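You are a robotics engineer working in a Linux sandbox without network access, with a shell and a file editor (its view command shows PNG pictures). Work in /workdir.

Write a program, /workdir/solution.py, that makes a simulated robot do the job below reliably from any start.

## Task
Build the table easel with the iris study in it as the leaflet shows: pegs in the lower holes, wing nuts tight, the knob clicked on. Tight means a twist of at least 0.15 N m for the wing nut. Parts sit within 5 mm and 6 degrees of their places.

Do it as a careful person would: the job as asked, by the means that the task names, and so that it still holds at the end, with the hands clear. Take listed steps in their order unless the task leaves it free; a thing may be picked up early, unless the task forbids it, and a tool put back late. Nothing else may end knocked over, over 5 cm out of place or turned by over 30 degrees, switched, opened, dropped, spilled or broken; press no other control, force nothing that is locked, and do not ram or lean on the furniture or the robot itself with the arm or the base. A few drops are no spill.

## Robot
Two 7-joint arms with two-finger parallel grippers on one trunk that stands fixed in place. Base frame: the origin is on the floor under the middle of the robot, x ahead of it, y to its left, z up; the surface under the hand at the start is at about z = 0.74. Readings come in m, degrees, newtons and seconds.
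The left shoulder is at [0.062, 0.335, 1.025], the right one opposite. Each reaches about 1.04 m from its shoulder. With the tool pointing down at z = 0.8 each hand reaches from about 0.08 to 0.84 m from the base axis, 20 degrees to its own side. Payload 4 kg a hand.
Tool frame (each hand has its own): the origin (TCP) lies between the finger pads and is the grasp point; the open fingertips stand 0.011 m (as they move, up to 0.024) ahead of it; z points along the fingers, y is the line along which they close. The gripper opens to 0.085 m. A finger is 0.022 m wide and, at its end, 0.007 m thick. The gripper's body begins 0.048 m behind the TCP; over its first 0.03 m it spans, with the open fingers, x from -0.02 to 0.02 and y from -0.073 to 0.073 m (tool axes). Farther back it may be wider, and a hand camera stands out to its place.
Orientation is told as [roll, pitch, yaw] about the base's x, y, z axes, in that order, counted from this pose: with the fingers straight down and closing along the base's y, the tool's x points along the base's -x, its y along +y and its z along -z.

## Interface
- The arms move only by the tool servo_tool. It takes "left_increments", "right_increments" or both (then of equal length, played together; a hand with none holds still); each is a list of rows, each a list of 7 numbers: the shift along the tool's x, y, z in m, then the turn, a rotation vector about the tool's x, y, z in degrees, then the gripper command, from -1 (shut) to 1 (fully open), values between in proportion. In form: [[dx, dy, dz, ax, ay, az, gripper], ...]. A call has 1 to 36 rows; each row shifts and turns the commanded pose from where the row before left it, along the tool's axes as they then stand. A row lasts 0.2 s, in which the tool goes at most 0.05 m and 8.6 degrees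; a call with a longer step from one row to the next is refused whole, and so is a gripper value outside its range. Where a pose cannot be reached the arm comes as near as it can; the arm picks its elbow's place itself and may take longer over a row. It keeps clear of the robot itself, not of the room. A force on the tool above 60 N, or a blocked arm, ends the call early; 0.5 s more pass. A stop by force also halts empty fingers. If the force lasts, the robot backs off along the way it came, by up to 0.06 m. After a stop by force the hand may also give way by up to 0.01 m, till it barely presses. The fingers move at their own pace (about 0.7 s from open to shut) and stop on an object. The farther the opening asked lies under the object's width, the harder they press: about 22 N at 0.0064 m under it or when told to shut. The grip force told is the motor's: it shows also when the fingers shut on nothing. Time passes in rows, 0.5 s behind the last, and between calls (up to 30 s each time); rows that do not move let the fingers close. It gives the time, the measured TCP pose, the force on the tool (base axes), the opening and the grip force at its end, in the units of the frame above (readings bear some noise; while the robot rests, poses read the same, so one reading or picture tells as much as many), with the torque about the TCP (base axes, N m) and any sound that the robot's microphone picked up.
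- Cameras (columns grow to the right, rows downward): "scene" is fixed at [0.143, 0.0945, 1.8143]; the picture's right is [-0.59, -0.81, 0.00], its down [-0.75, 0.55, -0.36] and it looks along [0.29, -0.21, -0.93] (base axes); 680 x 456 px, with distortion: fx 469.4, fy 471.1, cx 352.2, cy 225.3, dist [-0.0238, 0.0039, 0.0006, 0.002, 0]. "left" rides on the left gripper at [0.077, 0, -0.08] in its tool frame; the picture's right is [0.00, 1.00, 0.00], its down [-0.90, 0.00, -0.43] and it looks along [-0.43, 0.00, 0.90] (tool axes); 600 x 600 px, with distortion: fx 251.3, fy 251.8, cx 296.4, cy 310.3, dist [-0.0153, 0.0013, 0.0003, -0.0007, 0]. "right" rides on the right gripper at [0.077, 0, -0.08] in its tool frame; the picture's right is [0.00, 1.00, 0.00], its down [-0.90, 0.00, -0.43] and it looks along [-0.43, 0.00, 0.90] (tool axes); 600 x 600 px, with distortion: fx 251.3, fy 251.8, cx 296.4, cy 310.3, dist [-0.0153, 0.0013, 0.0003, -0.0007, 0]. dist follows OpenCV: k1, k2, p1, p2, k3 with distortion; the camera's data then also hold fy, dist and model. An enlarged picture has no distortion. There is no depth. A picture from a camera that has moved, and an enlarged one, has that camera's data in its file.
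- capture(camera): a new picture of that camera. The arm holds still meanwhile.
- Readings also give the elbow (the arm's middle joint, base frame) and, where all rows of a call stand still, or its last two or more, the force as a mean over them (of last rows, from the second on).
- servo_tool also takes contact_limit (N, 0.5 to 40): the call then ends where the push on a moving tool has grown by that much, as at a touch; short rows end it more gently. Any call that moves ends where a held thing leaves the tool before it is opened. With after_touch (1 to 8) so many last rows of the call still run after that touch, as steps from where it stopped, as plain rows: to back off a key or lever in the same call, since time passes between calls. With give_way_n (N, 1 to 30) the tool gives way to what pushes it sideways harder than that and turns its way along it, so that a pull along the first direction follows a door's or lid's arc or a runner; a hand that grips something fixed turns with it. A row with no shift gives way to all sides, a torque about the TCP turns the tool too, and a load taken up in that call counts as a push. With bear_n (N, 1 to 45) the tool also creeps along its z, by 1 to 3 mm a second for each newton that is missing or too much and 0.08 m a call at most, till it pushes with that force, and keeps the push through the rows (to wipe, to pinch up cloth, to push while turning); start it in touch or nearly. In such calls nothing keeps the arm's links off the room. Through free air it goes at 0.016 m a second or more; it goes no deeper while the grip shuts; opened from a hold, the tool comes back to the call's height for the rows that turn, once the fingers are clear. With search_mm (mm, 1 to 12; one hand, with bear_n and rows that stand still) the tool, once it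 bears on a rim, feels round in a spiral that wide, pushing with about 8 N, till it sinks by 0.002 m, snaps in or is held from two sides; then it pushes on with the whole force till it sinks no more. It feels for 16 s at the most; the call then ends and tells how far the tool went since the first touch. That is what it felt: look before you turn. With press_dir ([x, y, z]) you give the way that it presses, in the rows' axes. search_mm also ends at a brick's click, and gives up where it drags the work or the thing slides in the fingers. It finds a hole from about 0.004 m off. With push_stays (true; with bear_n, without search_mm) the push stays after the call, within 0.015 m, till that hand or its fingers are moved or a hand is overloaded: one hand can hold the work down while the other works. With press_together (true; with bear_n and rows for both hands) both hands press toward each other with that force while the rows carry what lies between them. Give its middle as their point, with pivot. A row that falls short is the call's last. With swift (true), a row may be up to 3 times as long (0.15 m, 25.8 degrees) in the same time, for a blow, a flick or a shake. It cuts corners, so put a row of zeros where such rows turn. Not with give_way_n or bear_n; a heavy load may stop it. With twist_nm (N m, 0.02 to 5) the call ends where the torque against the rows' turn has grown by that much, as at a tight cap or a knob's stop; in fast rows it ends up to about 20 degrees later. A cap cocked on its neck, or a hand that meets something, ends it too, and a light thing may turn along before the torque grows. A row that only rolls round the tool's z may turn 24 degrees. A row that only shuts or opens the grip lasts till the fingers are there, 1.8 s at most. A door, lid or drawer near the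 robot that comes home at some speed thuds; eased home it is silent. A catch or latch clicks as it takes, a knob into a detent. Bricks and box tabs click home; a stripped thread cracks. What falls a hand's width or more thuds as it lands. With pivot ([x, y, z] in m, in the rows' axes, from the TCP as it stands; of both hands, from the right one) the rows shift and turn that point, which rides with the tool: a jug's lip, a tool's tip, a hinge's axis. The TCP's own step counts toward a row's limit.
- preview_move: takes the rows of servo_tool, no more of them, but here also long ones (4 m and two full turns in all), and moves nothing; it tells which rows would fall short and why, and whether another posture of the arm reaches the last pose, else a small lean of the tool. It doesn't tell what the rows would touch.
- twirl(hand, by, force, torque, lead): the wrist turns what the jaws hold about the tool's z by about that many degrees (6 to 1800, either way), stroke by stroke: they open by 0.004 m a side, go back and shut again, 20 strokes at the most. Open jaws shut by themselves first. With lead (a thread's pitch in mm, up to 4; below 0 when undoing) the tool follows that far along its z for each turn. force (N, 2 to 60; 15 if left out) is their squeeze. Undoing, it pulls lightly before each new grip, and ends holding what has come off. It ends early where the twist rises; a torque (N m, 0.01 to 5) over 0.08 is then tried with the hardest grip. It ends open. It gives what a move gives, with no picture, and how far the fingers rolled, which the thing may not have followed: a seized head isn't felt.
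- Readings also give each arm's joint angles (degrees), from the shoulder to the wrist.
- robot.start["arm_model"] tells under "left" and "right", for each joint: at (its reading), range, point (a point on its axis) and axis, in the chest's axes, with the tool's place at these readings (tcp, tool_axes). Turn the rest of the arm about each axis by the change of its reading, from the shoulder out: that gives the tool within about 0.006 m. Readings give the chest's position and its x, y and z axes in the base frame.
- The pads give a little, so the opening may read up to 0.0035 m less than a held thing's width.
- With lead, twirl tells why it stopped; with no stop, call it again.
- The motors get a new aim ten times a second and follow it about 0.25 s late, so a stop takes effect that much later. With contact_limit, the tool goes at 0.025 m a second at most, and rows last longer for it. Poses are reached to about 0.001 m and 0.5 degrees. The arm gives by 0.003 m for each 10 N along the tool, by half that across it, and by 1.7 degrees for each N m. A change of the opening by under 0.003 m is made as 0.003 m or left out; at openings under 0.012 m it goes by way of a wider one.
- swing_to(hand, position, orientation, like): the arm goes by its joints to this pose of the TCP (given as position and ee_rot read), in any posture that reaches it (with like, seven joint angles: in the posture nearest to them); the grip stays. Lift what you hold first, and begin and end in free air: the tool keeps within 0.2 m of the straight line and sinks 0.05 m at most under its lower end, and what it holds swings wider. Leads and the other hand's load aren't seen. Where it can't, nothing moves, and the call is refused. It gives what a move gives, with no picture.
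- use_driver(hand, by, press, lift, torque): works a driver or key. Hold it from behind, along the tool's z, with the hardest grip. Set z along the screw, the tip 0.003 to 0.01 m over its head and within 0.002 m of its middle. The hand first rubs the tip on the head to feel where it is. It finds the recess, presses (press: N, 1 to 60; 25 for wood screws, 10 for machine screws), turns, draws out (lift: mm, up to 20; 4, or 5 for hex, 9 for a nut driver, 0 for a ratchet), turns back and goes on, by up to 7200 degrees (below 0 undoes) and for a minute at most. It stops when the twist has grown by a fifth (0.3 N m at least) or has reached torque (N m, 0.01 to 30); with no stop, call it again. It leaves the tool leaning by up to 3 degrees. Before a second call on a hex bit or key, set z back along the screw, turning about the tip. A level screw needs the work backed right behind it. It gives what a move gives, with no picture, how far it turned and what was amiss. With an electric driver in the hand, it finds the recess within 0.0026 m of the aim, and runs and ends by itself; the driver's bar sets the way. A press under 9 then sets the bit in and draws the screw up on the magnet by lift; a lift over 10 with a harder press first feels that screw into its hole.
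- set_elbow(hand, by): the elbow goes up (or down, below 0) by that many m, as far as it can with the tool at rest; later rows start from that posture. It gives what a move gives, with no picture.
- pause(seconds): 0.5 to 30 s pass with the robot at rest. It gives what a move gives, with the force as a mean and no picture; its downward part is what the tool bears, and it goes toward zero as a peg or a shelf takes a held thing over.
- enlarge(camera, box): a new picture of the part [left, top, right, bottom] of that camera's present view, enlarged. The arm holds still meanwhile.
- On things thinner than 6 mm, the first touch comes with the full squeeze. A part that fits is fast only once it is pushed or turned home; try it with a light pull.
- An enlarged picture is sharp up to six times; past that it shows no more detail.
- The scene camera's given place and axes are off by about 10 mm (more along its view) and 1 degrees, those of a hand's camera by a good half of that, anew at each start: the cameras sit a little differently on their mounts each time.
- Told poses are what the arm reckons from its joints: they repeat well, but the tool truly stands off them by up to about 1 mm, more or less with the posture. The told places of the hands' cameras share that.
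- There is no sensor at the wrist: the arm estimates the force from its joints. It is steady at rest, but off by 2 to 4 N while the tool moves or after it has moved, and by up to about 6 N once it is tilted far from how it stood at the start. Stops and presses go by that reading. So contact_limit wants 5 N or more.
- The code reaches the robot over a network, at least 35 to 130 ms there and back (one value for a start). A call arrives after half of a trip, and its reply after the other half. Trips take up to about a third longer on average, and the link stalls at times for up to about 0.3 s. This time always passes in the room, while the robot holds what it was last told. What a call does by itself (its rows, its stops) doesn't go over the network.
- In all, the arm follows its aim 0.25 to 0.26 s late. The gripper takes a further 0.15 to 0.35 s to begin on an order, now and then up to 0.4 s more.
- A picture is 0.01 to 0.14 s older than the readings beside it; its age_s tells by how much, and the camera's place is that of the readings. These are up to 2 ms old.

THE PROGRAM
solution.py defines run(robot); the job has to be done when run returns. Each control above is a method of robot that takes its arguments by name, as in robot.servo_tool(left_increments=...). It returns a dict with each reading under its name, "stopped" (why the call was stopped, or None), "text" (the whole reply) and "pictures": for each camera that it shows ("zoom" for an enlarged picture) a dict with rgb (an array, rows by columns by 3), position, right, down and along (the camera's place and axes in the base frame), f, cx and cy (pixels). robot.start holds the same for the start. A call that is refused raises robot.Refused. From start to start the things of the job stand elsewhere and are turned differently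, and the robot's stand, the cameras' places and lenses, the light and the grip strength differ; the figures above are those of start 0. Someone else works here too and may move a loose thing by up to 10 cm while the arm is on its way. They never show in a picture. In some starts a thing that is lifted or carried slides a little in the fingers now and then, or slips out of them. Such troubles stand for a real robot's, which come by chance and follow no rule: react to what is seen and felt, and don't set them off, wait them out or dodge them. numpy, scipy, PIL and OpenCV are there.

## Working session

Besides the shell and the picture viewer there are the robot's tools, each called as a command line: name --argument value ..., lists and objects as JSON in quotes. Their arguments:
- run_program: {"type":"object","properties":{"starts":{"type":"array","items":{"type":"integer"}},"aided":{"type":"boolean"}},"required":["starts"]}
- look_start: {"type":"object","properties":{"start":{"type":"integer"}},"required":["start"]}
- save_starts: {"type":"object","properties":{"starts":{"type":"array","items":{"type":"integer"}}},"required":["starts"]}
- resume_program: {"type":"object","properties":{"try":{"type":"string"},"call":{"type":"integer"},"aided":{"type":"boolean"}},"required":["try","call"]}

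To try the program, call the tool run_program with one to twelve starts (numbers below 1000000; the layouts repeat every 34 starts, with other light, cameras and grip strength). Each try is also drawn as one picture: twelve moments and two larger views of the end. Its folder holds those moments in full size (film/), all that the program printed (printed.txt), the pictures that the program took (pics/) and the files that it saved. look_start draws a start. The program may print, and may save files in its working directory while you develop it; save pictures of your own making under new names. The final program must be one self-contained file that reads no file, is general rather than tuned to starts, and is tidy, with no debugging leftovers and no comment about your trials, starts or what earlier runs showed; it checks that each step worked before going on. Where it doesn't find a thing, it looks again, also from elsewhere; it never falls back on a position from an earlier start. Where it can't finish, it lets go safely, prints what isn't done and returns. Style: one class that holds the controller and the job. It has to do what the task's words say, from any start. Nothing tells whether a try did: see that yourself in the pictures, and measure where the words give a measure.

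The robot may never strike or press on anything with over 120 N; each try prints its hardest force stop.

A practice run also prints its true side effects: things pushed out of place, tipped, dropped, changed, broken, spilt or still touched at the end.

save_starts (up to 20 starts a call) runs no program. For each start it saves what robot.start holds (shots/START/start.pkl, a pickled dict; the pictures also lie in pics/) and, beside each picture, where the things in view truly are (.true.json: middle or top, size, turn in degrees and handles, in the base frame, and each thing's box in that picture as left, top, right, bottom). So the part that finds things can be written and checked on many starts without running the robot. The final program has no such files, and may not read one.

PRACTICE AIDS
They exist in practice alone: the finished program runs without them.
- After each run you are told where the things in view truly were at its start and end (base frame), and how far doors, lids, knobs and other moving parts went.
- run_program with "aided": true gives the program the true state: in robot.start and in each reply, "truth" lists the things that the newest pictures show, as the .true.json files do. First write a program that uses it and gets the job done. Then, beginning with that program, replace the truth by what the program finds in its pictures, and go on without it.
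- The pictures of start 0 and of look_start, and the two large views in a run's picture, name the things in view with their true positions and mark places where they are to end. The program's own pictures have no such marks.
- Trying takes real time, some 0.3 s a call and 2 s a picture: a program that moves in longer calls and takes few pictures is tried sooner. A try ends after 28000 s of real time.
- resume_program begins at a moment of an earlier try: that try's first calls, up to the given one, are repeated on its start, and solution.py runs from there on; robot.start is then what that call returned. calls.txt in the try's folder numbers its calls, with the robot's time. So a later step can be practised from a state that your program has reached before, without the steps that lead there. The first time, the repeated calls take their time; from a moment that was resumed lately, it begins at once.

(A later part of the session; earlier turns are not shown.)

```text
[1437 #833]     OFF ['advance', 'advance', 'click_on', 'run_through'] 8.51 0.67 F [ 1.  -0.2 15.4] [ 23.7  45.8 -13.9  40.2   9.8  93.8  57. ] time: 1437.0
[1438 #834]     call servo_tool ['advance', 'click_on', 'run_through'] F [ 0.8 -0.5 15.7] None ['heard: snap'] []
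[1438 #834]     OFF ['advance', 'advance', 'click_on', 'run_through'] 9.23 0.67 F [ 0.8 -0.5 15.7] [ 23.8  45.9 -13.8  40.3   9.9  93.7  57. ] time: 1438.2
[1440 #835]     OFF ['advance', 'advance', 'click_on', 'run_through'] 3.42 0.34 F [ 0.9 -0.4  0.5] [ 25.2  48.  -13.3  32.2  10.4 101.2  57.9] time: 1439.7
[1441 #837]   easel 843 0.62 [ 0.17  0.66 -0.17 -5.36]
[1441 #837]   easel 845 0.61 [ 0.01  0.01 -0.01 -0.28]
[1441 #837]   easel 845 0.61 [-0.   -0.    0.    0.04]
[1441 #837]   above knob [52.    0.94] 257.28 [-0.21  0.09 -1.15 35.6 ] true 
[1441 #837] PUSHER 8 ('right', 0.036, 4.4, '(0.604,-0.120,0.832) tilt 75 dir 34 camup -0.0') cpu 0.4
[1454 #840]     swing 1 right [ 25.  47.  -9. 114. -10. 108.  22.] -> [ 15.  52. -12. 121. -45. 102.   1.] off [-1. -0. -1. -0.  0. -0. -1.] 
[1457 #841]     swing 1 right [ 14.  52. -12. 120. -45. 102.   1.] -> [  5.  57. -14. 127. -80.  97. -19.] off [-0.  0. -0. -0.  0. -0. -0.] 
[1461 #842]     swing 2 right [  5.  58. -15. 127. -80.  96. -19.] -> [ -14.   68.  -20.  139. -149.   85.  -60.] off [-0. -0. -0. -0.  0. -1.  0.] 
[1462 #844]   easel 1019 0.74 [ 4.94 -1.58 -0.49 11.18]
[1470 #848]   easel 1014 0.71 [ 0.63  0.96 -0.79  0.25]
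[1470 #848]   pushed; easel moved [ 0.66  0.19 -1.27] 0.65
[1470 #848] PUSHER 8 ('left', 0.036, 6.0, '(0.519,-0.002,0.831) tilt 75 dir 50 camup -0.0') cpu 0.32
[1487 #852]     swing 2 left [-55.   8. -50.  64.   7. 111. 123.] -> [  3.  36. -35.  62.  40. 113. 128.] off [ 0.  0.  0. -0. -0. -0.  0.] 
[1490 #853]     swing 2 left [  3.  36. -35.  62.  40. 113. 129.] -> [ 61.  64. -21.  61.  74. 115. 134.] off [ 0.  0.  1. -0. -1. -0.  0.] 
[1492 #855]   easel 775 0.74 [ -0.65   0.2   -0.69 -62.01]
[1500 #859]   easel 763 0.79 [-0.26 -0.29  0.53 -2.55]
[1500 #859]   pushed; easel moved [-0.99  0.47 -0.16] 0.4
[1509 #861]     swing 2 left [ 68.  55.  -3.  60.  64. 110. 146.] -> [ -6.  34. -41.  75.  39.  99. 130.] off [ 0. -0.  1.  0. -0. -0.  0.] 
[1513 #862]     swing 2 left [ -6.  34. -40.  75.  38.  98. 131.] -> [-80.  13. -80.  90.  13.  88. 115.] off [ 0. -1.  1. -0. -1.  0.  1.] 
The easel is built.
[1513 #862] END cpu 247.02 wall 2246.81 MB 332

start 108: the program ran to its end; ended at 1549 s after 862 calls; force stops 0; side effects: none; picture: runs/056_start108/film.png
truly, at the start (base frame, m): weighted easel sole middle [0.62, -0.07, 0.754], turned -46.0 degrees; easel foot middle [0.653, -0.013, 0.766], turned 45.0 degrees; easel upright middle [0.491, 0.032, 0.749], turned -40.0 degrees; ledge peg middle [0.58, -0.143, 0.747], turned -78.0 degrees; easel foot middle [0.714, -0.199, 0.766], turned -40.0 degrees; easel upright middle [0.845, -0.199, 0.749], turned -19.0 degrees; ledge peg middle [0.594, -0.285, 0.747], turned -9.0 degrees; picture ledge middle [0.969, -0.282, 0.748], turned -161.0 degrees; top rail middle [0.741, -0.365, 0.746], turned 3.0 degrees; easel mast middle [0.452, 0.088, 0.752], turned -138.0 degrees; iris study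 middle [0.708, 0.058, 0.819], turned -14.0 degrees; picture clamp middle [0.482, -0.062, 0.749], turned 135.0 degrees; brush trough middle [0.432, 0.133, 0.748], turned 46.0 degrees; wing nut middle [0.85, -0.071, 0.746], turned -169.0 degrees; wing nut middle [0.797, -0.097, 0.746], turned 89.0 degrees; mast knob middle [0.519, -0.253, 0.748], turned -20.0 degrees
truly, at the end (base frame, m): weighted easel sole middle [0.629, -0.063, 0.754], turned -51.0 degrees; easel foot middle [0.582, -0.012, 0.766], turned -52.0 degrees; easel upright middle [0.586, -0.009, 0.852], turned -53.0 degrees; easel foot middle [0.669, -0.121, 0.766], turned -52.0 degrees; easel upright middle [0.673, -0.118, 0.852], turned -54.0 degrees; ledge peg middle [0.577, -0.015, 0.809], turned -51.0 degrees; picture ledge middle [0.621, -0.07, 0.824], turned -51.0 degrees; top rail middle [0.63, -0.063, 0.936], turned -51.0 degrees; easel mast middle [0.63, -0.063, 0.877], turned -51.0 degrees; iris study middle [0.614, -0.075, 0.896], turned -51.0 degrees; picture clamp middle [0.623, -0.07, 0.972], turned -51.0 degrees; brush trough middle [0.577, -0.103, 0.768], turned -51.0 degrees; wing nut middle [0.673, -0.118, 0.951], turned 157.0 degrees; wing nut middle [0.586, -0.009, 0.951], turned 108.0 degrees; mast knob middle [0.632, -0.063, 1.004], turned 18.0 degrees
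6 -1.4  4. ] [ 16.9  52.3 -33.3  30.7  26.1 100.7 -18.5] time: 1490.4
[1494 #839]     OFF ['advance', 'advance', 'click_on', 'run_through'] 4.12 0.2 F [ 0.8 -1.6  9.1] [ 16.7  52.  -33.4  31.6  26.  100.  -18.7] time: 1493.9
[1495 #840]     OFF ['advance', 'advance', 'click_on', 'run_through'] 5.5 0.3 F [ 0.7 -1.5 10.6] [ 16.6  51.9 -33.4  31.7  26.   99.9 -18.7] time: 1495.1
[1496 #841]     OFF ['advance', 'advance', 'click_on', 'run_through'] 6.82 0.4 F [ 1.  -2.1 12.6] [ 16.6  51.8 -33.4  32.1  26.   99.6 -18.8] time: 1496.2
[1497 #842]     call servo_tool ['advance', 'click_on', 'run_through'] F [ 0.2 -1.4 13.3] None ['heard: snap'] []
[1497 #842]     OFF ['advance', 'advance', 'click_on', 'run_through'] 7.5 0.32 F [ 0.2 -1.4 13.3] [ 16.5  51.9 -33.4  32.1  25.9  99.6 -18.8] time: 1497.4
[1499 #843]     OFF ['advance', 'advance', 'click_on', 'run_through'] 3.97 0.24 F [ 0.7 -1.9 -0.9] [ 19.1  53.3 -32.2  23.4  26.3 106.2 -16.9] time: 1498.8
[1500 #845]   easel 1077 0.68 [-0.14  0.11  0.11  0.14]
[1500 #845]   above knob [54.    0.87] 257.77 [ -0.48   0.28  -0.56 -13.28] true 
[1500 #845] PUSHER 8 ('right', 0.036, 3.7, '(0.639,-0.146,0.832) tilt 75 dir 39 camup 0.0') cpu 0.43
[1508 #846]     swing 2 right [ 19.  53. -32.  23.  26. 106. -17.] -> [  5.  38. -17.  77. -50.  82. -64.] off [-0. -0. -0.  0. -0. -0.  0.] 
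[1512 #847]     swing 2 right [  5.  38. -17.  77. -50.  82. -64.] -> [  -9.   23.   -2.  131. -125.   57. -111.] off [-1.  0. -1. -0.  0. -1.  0.] 
[1514 #849]   easel 1000 0.65 [ 1.18  0.28 -1.84  7.41]
[1514 #849]   easel 999 0.65 [  -0.27   -0.13    0.02 -111.5 ]
[1524 #853]   easel 1002 0.67 [-0.37 -0.13  0.52 -0.96]
[1524 #853]   pushed; easel moved [ 0.65  0.65 -1.3 ] 0.58
[1524 #853] PUSHER 8 ('right', 0.036, 3.4, '(0.546,-0.035,0.831) tilt 75 dir 54 camup 0.0') cpu 0.39
[1528 #855]   easel 573 0.76 [ 0.47  0.56 -0.6  -5.8 ]
[1535 #859]   easel 586 0.71 [-0.13  0.    0.28 -2.13]
[1535 #859]   pushed; easel moved [ 0.27  1.21 -0.32] 0.45
[1543 #860]     swing 2 right [   1.   63.   -3.  137. -132.   86.  -72.] -> [-52.  38. -42. 114. -60.  87.  21.] off [ 1. -1.  2.  0. -0.  1.  1.] 
[1546 #861]     swing 1 right [-51.  38. -40. 114. -60.  88.  22.] -> [-78.  25. -60. 102. -24.  88.  69.] off [ 1. -1.  2.  0. -1.  0.  1.] 
[1549 #862]     swing 1 right [-78.  25. -58. 102. -24.  88.  70.] -> [-105.   13.  -80.   90.   13.   88.  115.] off [ 1. -1.  2. -0. -1.  0.  1.] 
The easel is built.
[1549 #862] END cpu 258.29 wall 2288.81 MB 349

start 109: the program ran to its end; ended at 1272 s after 719 calls; force stops 0; side effects: none; picture: runs/056_start109/film.png
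truly, at the start (base frame, m): weighted easel sole middle [0.635, -0.052, 0.754], turned -50.0 degrees; easel foot middle [0.301, -0.025, 0.766], turned 16.0 degrees; easel upright middle [0.571, 0.155, 0.749], turned -57.0 degrees; ledge peg middle [0.43, -0.142, 0.747], turned -13.0 degrees; easel foot middle [0.738, -0.151, 0.766], turned -48.0 degrees; easel upright middle [0.809, -0.194, 0.749], turned -63.0 degrees; ledge peg middle [0.616, -0.271, 0.747], turned -40.0 degrees; picture ledge middle [0.925, -0.298, 0.748], turned -80.0 degrees; top rail middle [0.73, -0.361, 0.746], turned 131.0 degrees; easel mast middle [0.456, 0.147, 0.752], turned -133.0 degrees; iris study middle [0.724, 0.046, 0.819], turned -41.0 degrees; picture clamp middle [0.472, -0.203, 0.749], turned 45.0 degrees; brush trough middle [0.422, 0.192, 0.748], turned 43.0 degrees; wing nut middle [0.363, -0.132, 0.746], turned -74.0 degrees; wing nut middle [0.613, -0.139, 0.746], turned -84.0 degrees; mast knob middle [0.544, -0.131, 0.748], turned 123.0 degrees
truly, at the end (base frame, m): weighted easel sole middle [0.462, -0.028, 0.754], turned 15.0 degrees; easel foot middle [0.528, -0.006, 0.766], turned -165.0 degrees; easel upright middle [0.529, -0.011, 0.852], turned -167.0 degrees; ledge peg middle [0.527, 0.0, 0.81], turned -165.0 degrees; easel foot middle [0.393, -0.042, 0.766], turned -165.0 degrees; easel upright middle [0.395, -0.047, 0.852], turned 13.0 degrees; ledge peg middle [0.392, -0.035, 0.809], turned -166.0 degrees; picture ledge middle [0.459, -0.018, 0.824], turned -165.0 degrees; top rail middle [0.462, -0.03, 0.936], turned -165.0 degrees; easel mast middle [0.462, -0.029, 0.877], turned 15.0 degrees; iris study middle [0.456, -0.01, 0.895], turned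 -165.0 degrees; picture clamp middle [0.459, -0.019, 0.972], turned -165.0 degrees; brush trough middle [0.445, 0.035, 0.768], turned 15.0 degrees; wing nut middle [0.395, -0.047, 0.951], turned 151.0 degrees; wing nut middle [0.529, -0.011, 0.951], turned 150.0 degrees; mast knob middle [0.462, -0.031, 1.004], turned 158.0 degrees
.12  2.77] [-0.01  0.48 -0.  ] part [56.    0.73] mates [23.   0.7] F [-0.4 -0.1  2.1]
[1204 #688]   seated True knob [49.    0.76] [-0.4   1.27  1.16] [-0.17  0.44  0.65] true 
[1206 #690]   easel 585 0.87 [0.12 0.03 0.27 0.76]
[1206 #690]   above knob [59.    0.86] 258.18 [ 0.54  0.24  1.03 20.77] true 
[1216 #696]     OFF ['advance', 'advance', 'click_on', 'run_through'] 3.8 0.14 F [-1.5  0.2  7.7] [ 30.4  27.6 -10.5  72.6   4.8  80.2 139.5] time: 1215.5
[1217 #697]     OFF ['advance', 'advance', 'click_on', 'run_through'] 5.22 0.14 F [-1.9 -0.4  9.1] [ 30.4  27.6 -10.5  72.6   4.8  80.1 139.5] time: 1216.7
[1218 #698]     OFF ['advance', 'advance', 'click_on', 'run_through'] 6.57 0.25 F [-1.1  0.  10.3] [ 30.4  27.5 -10.5  72.8   4.8  80.  139.5] time: 1217.9
[1219 #699]     OFF ['advance', 'advance', 'click_on', 'run_through'] 7.97 0.38 F [-1.2 -0.4 13.9] [ 30.3  27.4 -10.5  72.9   4.8  79.7 139.5] time: 1219.1
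[1220 #700]     OFF ['advance', 'advance', 'click_on', 'run_through'] 9.38 0.44 F [-1.  -1.1 16. ] [ 30.3  27.5 -10.5  72.9   4.9  79.7 139.5] time: 1220.3
[1222 #701]     call servo_tool ['advance', 'click_on', 'run_through'] F [-0.8 -1.1 18. ] None ['heard: snap'] []
[1222 #701]     OFF ['advance', 'advance', 'click_on', 'run_through'] 10.0 0.52 F [-0.8 -1.1 18. ] [ 30.3  27.4 -10.6  73.1   4.8  79.4 139.5] time: 1221.5
[1224 #704]   easel 600 0.89 [-0.42  0.19 -0.22 -1.87]
[1224 #704]   above knob [58.    0.79] 257.97 [ 0.31 -0.2  -0.21 14.49] true 
[1224 #704] PUSHER 8 ('left', 0.036, 3.3, '(0.376,-0.002,0.832) tilt 75 dir -91 camup -0.0') cpu 0.37
[1231 #705]     swing 2 right [ 30.  27. -11.  68.   5.  85. 140.] -> [-37.  20. -45.  79.   9.  86. 127.] off [ 0. -0.  1.  0. -0. -0.  1.] 
[1235 #706]     swing 2 right [-37.  20. -45.  79.   8.  86. 128.] -> [-105.   13.  -80.   90.   13.   88.  115.] off [ 0. -0.  1. -0. -1. -0.  1.] 
[1239 #708]   easel 1146 0.77 [-0.93  0.12 -1.33  1.29]
[1247 #712]   easel 1161 0.82 [-0.24  0.33 -0.36  7.85]
[1247 #712]   pushed; easel moved [-1.1   1.42 -1.68] 0.52
[1247 #712] PUSHER 8 ('left', 0.036, 2.7, '(0.518,0.032,0.830) tilt 75 dir -75 camup -0.0') cpu 0.44
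[1252 #714]   easel 894 0.63 [ 0.67 -0.36  0.25  0.11]
[1252 #714]   easel 891 0.63 [-0.03 -0.06  0.04 -0.01]
[1252 #714]   easel 892 0.63 [ 0.    0.01 -0.01  0.01]
[1264 #718]   easel 897 0.71 [ 0.42 -0.41  0.19 -3.37]
[1264 #718]   pushed; easel moved [ 1.04 -0.45  0.47] 0.19
The easel is built.
[1272 #719] END cpu 219.14 wall 2016.65 MB 352

start 110: the program ran to its end; ended at 1347 s after 760 calls; force stops 0; side effects: none; picture: runs/056_start110/film.png
truly, at the start (base frame, m): weighted easel sole middle [0.711, 0.06, 0.754], turned -44.0 degrees; easel foot middle [0.628, 0.179, 0.766], turned -49.0 degrees; easel upright middle [0.526, 0.157, 0.749], turned -49.0 degrees; ledge peg middle [0.569, -0.062, 0.747], turned -33.0 degrees; easel foot middle [0.891, -0.021, 0.766], turned -45.0 degrees; easel upright middle [0.859, 0.007, 0.749], turned -47.0 degrees; ledge peg middle [0.709, -0.107, 0.747], turned -67.0 degrees; picture ledge middle [1.022, -0.202, 0.748], turned -60.0 degrees; top rail middle [0.784, -0.229, 0.746], turned 130.0 degrees; easel mast middle [0.513, 0.206, 0.752], turned -135.0 degrees; iris study middle [0.753, 0.126, 0.819], turned -49.0 degrees; picture clamp middle [0.482, 0.016, 0.749], turned 117.0 degrees; brush trough middle [0.51, 0.275, 0.748], turned 49.0 degrees; wing nut middle [0.422, 0.056, 0.746], turned 89.0 degrees; wing nut middle [0.632, -0.006, 0.746], turned 154.0 degrees; mast knob middle [0.623, -0.113, 0.748], turned 73.0 degrees
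truly, at the end (base frame, m): weighted easel sole middle [0.561, 0.099, 0.754], turned 45.0 degrees; easel foot middle [0.607, 0.152, 0.766], turned -136.0 degrees; easel upright middle [0.511, 0.05, 0.852], turned 45.0 degrees; ledge peg middle [0.603, 0.156, 0.809], turned -136.0 degrees; easel foot middle [0.508, 0.053, 0.766], turned -135.0 degrees; easel upright middle [0.61, 0.149, 0.853], turned -137.0 degrees; ledge peg middle [0.503, 0.057, 0.809], turned -132.0 degrees; picture ledge middle [0.553, 0.107, 0.824], turned -135.0 degrees; top rail middle [0.562, 0.099, 0.936], turned -135.0 degrees; easel mast middle [0.513, 0.206, 0.752], turned -135.0 degrees; iris study middle [0.753, 0.126, 0.819], turned -49.0 degrees; picture clamp middle [0.701, -0.041, 0.749], turned 120.0 degrees; brush trough middle [0.515, 0.146, 0.768], turned 45.0 degrees; wing nut middle [0.887, 0.127, 0.746], turned 54.0 degrees; wing nut middle [0.61, 0.149, 0.951], turned 94.0 degrees; mast knob middle [0.623, -0.113, 0.748], turned 73.0 degrees
dvance
[1231 #708]   LOSE study advance
[1231 #708]   LOSE clamp advance
[1231 #708]   LOSE knob advance
With 11 parts in place: the nut is not to be found.
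[1231 #708] REVIEW
[1238 #712]   easel 1517 0.77 [-0.41 -1.17 -0.28 12.76  0.14 -0.02  0.56  0.46 -4.36 -0.55]
[1238 #712]   easel 80 0.22 [-0.12 -0.36  0.12 53.78]
[1238 #712] PUSHER 8 None cpu 0.34
[1238 #712] PUSHER 6 ('left', 0.036, 4.8, '(0.476,0.083,0.832) tilt 75 dir -75 camup -0.0') cpu 0.39
[1252 #715]   easel 1397 0.75 [ 0.29  2.32  0.15 -5.99]
[1259 #719]   easel 1387 0.73 [ 0.49  0.03 -0.19  1.08]
[1259 #719]   pushed; easel moved [ 0.73  2.05 -0.04] 0.28
[1259 #719] PUSHER 8 ('left', 0.036, 3.3, '(0.579,0.178,0.831) tilt 75 dir -45 camup -0.0') cpu 0.4
[1263 #721]   easel 977 0.73 [-0.03 -0.81  0.14 -4.69]
[1271 #725]   easel 979 0.82 [-0.2   0.46  0.   -5.35]
[1271 #725]   pushed; easel moved [-0.32  0.58  0.14] 0.58
[1271 #726]   detect left 0.72 [('study', [0.747, 0.138, 0.819])] cpu 5.35
[1284 #728]   detect scene 0.72 [('clamp', [0.701, -0.042, 0.749]), ('knob', [0.623, -0.113, 0.748])] cpu 4.67
[1296 #733]   PIN table [0.57 1.25 0.  ] False
[1296 #733]   detect left 0.72 [('mast', [0.513, 0.205, 0.752])] cpu 2.3
[1296 #733]   PIN table [0.57 1.25 0.  ] True
[1296 #733]   PIN table [ 0.12  0.83 -0.43] False
[1296 #733]   PIN table [ 0.41 -0.05  0.82] False
[1296 #733]   PIN table [0.56 1.23 0.  ] False
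[1296 #733]   PIN table [0.57 1.23 0.  ] True
[1296 #733]   PIN table [0.57 1.25 0.  ] True
[1296 #733]   detect left 0.66 [] cpu 0.41
[1311 #735]   detect scene 0.66 [] cpu 0.41
[1311 #736]   detect scene 0.66 [] cpu 0.6
[1311 #737]   detect scene 0.66 [] cpu 0.41
[1311 #738]   detect scene 0.66 [] cpu 0.45
[1311 #739]   detect scene 0.66 [] cpu 0.35
[1311 #740]   detect scene 0.66 [] cpu 0.51
[1311 #741]   detect scene 0.66 [] cpu 0.51
[1311 #742]   detect scene 0.66 [] cpu 0.3
[1318 #744]   detect left 0.66 [] cpu 0.46
[1320 #746]   detect left 0.66 [] cpu 0.41
[1324 #748]   detect left 0.66 [] cpu 0.39
[1326 #750]   detect left 0.66 [] cpu 0.47
[1334 #753]   detect right 0.66 [] cpu 0.24
[1336 #755]   detect right 0.66 [] cpu 0.28
[1340 #757]   detect right 0.66 [] cpu 0.16
[1343 #759]   detect right 0.66 [] cpu 0.13
[1343 #759]   LOSE mast advance
[1343 #759]   LOSE study advance
[1343 #759]   LOSE clamp advance
[1343 #759]   LOSE knob advance
With 11 parts in place: the nut is not to be found.
Not done: nut, mast, study, clamp, knob.
[1347 #760] END cpu 255.99 wall 1974.13 MB 343

start 111: the program ran to its end; ended at 1390 s after 766 calls; force stops 0; side effects: none; picture: runs/056_start111/film.png
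truly, at the start (base frame, m): weighted easel sole middle [0.709, 0.031, 0.754], turned -44.0 degrees; easel foot middle [0.611, 0.167, 0.766], turned -49.0 degrees; easel upright middle [0.579, 0.207, 0.749], turned -45.0 degrees; ledge peg middle [0.601, 0.033, 0.747], turned -52.0 degrees; easel foot middle [0.88, -0.027, 0.766], turned -49.0 degrees; easel upright middle [0.855, -0.125, 0.749], turned -45.0 degrees; ledge peg middle [0.716, -0.171, 0.747], turned -27.0 degrees; picture ledge middle [0.905, -0.206, 0.748], turned 19.0 degrees; top rail middle [0.772, -0.288, 0.746], turned 130.0 degrees; easel mast middle [0.539, 0.221, 0.752], turned -131.0 degrees; iris study middle [0.752, 0.229, 0.819], turned -68.0 degrees; picture clamp middle [0.479, 0.054, 0.749], turned 144.0 degrees; brush trough middle [0.447, 0.217, 0.748], turned 42.0 degrees; wing nut middle [0.649, -0.042, 0.746], turned -51.0 degrees; wing nut middle [0.386, 0.066, 0.746], turned 108.0 degrees; mast knob middle [0.622, 0.367, 0.748], turned 88.0 degrees
truly, at the end (base frame, m): weighted easel sole middle [0.61, 0.075, 0.754], turned -135.0 degrees; easel foot middle [0.657, 0.127, 0.766], turned -136.0 degrees; easel upright middle [0.66, 0.123, 0.852], turned -136.0 degrees; ledge peg middle [0.653, 0.131, 0.81], turned -135.0 degrees; easel foot middle [0.557, 0.029, 0.766], turned -137.0 degrees; easel upright middle [0.56, 0.026, 0.852], turned -138.0 degrees; ledge peg middle [0.553, 0.034, 0.809], turned -137.0 degrees; picture ledge middle [0.603, 0.082, 0.824], turned -136.0 degrees; top rail middle [0.611, 0.074, 0.936], turned 44.0 degrees; easel mast middle [0.611, 0.074, 0.877], turned 45.0 degrees; iris study middle [0.596, 0.089, 0.895], turned -136.0 degrees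; picture clamp middle [0.603, 0.081, 0.972], turned -135.0 degrees; brush trough middle [0.565, 0.122, 0.768], turned 45.0 degrees; wing nut middle [0.66, 0.123, 0.951], turned 100.0 degrees; wing nut middle [0.56, 0.026, 0.951], turned 82.0 degrees; mast knob middle [0.612, 0.073, 1.004], turned 27.0 degrees
5 15.5 ] true 
[1335 #742]     OFF ['advance', 'advance', 'click_on', 'run_through'] 3.48 0.43 F [-0.3  0.4  5.9] [ 28.5  44.    9.7  42.7  -6.5  93.4 -52. ] time: 1334.6
[1336 #743]     OFF ['advance', 'advance', 'click_on', 'run_through'] 5.07 0.52 F [-0.4  0.5  7.2] [ 28.5  43.9   9.7  42.8  -6.5  93.3 -52. ] time: 1335.9
[1337 #744]     OFF ['advance', 'advance', 'click_on', 'run_through'] 6.57 0.55 F [-0.5  0.6  8.5] [ 28.6  43.9   9.7  42.9  -6.5  93.2 -52. ] time: 1337.1
[1338 #745]     OFF ['advance', 'advance', 'click_on', 'run_through'] 7.97 0.68 F [-0.3  0.5 11. ] [ 28.6  43.8   9.7  43.1  -6.5  92.9 -52. ] time: 1338.3
[1340 #746]     OFF ['advance', 'advance', 'click_on', 'run_through'] 9.36 0.77 F [ 0.4  0.9 12.3] [ 28.7  43.6   9.7  43.4  -6.4  92.6 -52.1] time: 1339.5
[1341 #747]     OFF ['advance', 'advance', 'click_on', 'run_through'] 10.7 0.87 F [-0.3  0.8 14.6] [ 28.6  43.7   9.7  43.5  -6.4  92.5 -52. ] time: 1340.8
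[1342 #748]     call servo_tool ['advance', 'click_on', 'run_through'] F [ 0.2  0.5 15.3] None ['heard: snap'] []
[1342 #748]     OFF ['advance', 'advance', 'click_on', 'run_through'] 11.05 0.87 F [ 0.2  0.5 15.3] [ 28.6  43.5   9.7  43.9  -6.4  92.2 -52. ] time: 1342.0
[1345 #751]   easel 861 0.68 [-0.09 -0.21 -0.07 -0.11]
[1345 #751]   above knob [58.    0.81] 256.8 [-0.7   0.2  -0.9  36.44] true 
[1345 #751] PUSHER 8 ('left', 0.036, 4.0, '(0.523,0.054,0.832) tilt 75 dir -61 camup -0.0') cpu 0.41
[1353 #753]   easel 1119 0.7 [-0.6   0.44 -0.34 -0.86]
[1361 #757]   easel 1116 0.73 [ 0.19  0.21  0.   -0.18]
[1361 #757]   pushed; easel moved [-0.42  0.57 -0.34] 0.06
[1361 #757] PUSHER 8 ('left', 0.036, 2.8, '(0.630,0.154,0.832) tilt 75 dir -46 camup -0.0') cpu 0.39
[1366 #759]   easel 892 0.63 [ 1.01 -4.74 -0.2   1.99]
[1366 #759]   easel 900 0.6 [-0.21 -0.24  0.2   0.8 ]
[1366 #759]   easel 898 0.6 [-0.02 -0.03  0.02  0.09]
[1379 #763]   easel 905 0.78 [-0.09  0.16 -0.52 -0.62]
[1379 #763]   pushed; easel moved [ 0.71  0.02 -0.51] 0.13
[1385 #764]     swing 2 left [ -23.   62.  -12.  126. -122.   69.  102.] -> [-52.  37. -46. 108. -54.  79. 109.] off [ 0. -0.  0.  0. -0.  0. -0.] 
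[1388 #765]     swing 1 left [-52.  37. -46. 108. -54.  79. 109.] -> [-66.  25. -63.  99. -21.  83. 112.] off [ 0. -0.  0.  0. -0. -0.  0.] 
[1390 #766]     swing 1 left [-66.  25. -63.  99. -21.  83. 112.] -> [-80.  13. -80.  90.  13.  88. 115.] off [-0. -1.  1.  0. -1. -0.  1.] 
The easel is built.
[1390 #766] END cpu 220.95 wall 2093.98 MB 349
```

```bash
cd /workdir; grep "^With\|^A \|^Not\|^While" runs/056_start*/printed.txt | cut -c15-170 | sed 's/printed.txt://' | uniq -c; grep -c DOUBLE runs/056*/printed.txt | tr '\n' ' '
```

```text
     18 100/With 8 parts in place: there is no way to bring the ledge to its seat.
      1 100/Not done: ledge, rail, nut, nut, mast, study, clamp, knob.
      1 101/With 2 parts in place: the foot is not where it was.
      1 101/With 9 parts in place: the rail slipped out of the fingers.
      4 102/With 8 parts in place: the ledge slipped out of the fingers.
      1 102/With 10 parts in place: the nut did not come between the fingers.
      1 102/With 11 parts in place: the nut slipped out of the fingers.
      1 102/With 11 parts in place: the nut lies otherwise than it seemed.
      1 103/With 1 parts in place: the nut did not come between the fingers.
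      1 103/With 1 parts in place: the foot sits askew in the fingers.
      1 103/With 1 parts in place: the peg is not where it was.
      1 103/With 6 parts in place: the peg is not to be found.
      2 103/With 9 parts in place: the rail slipped out of the fingers.
      1 103/With 11 parts in place: the nut lies otherwise than it seemed.
      1 103/With 15 parts in place: the knob does not go into its seat.
      1 103/With 15 parts in place: the knob slipped out of the fingers.
      3 103/With 15 parts in place: the knob is not to be found.
      1 103/Not done: knob.
      1 106/With 1 parts in place: the upright slipped out of the fingers.
      1 106/With 10 parts in place: the nut slipped out of the fingers.
      1 106/With 10 parts in place: the nut is not where it was.
      7 106/With 15 parts in place: the knob does not go into its seat.
      1 106/With 15 parts in place: the knob slipped out of the fingers.
      1 106/With 15 parts in place: the knob is not where it was.
      2 107/With 5 parts in place: the peg does not go into its seat.
      1 107/With 9 parts in place: the rail slipped out of the fingers.
      1 107/With 11 parts in place: the nut is not where it was.
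      1 108/With 1 parts in place: the foot slipped out of the fingers.
      1 108/With 5 parts in place: the peg does not go into its seat.
      1 108/With 11 parts in place: the nut lies otherwise than it seemed.
      1 108/With 11 parts in place: the nut did not come between the fingers.
      1 110/With 3 parts in place: the upright sits askew in the fingers.
      1 110/With 3 parts in place: the upright is not where it was.
      1 110/With 3 parts in place: the nut is not where it was.
      1 110/With 11 parts in place: the nut slipped out of the fingers.
      3 110/With 11 parts in place: the nut is not to be found.
      1 110/Not done: nut, mast, study, clamp, knob.
runs/056_start100/printed.txt:0 runs/056_start101/printed.txt:0 runs/056_start102/printed.txt:0 runs/056_start103/printed.txt:0 runs/056_start104/printed.txt:0 runs/056_start105/printed.txt:0 runs/056_start106/printed.txt:0 runs/056_start107/printed.txt:0 runs/056_start108/printed.txt:0 runs/056_start109/printed.txt:0 runs/056_start110/printed.txt:0 runs/056_start111/printed.txt:0 
```

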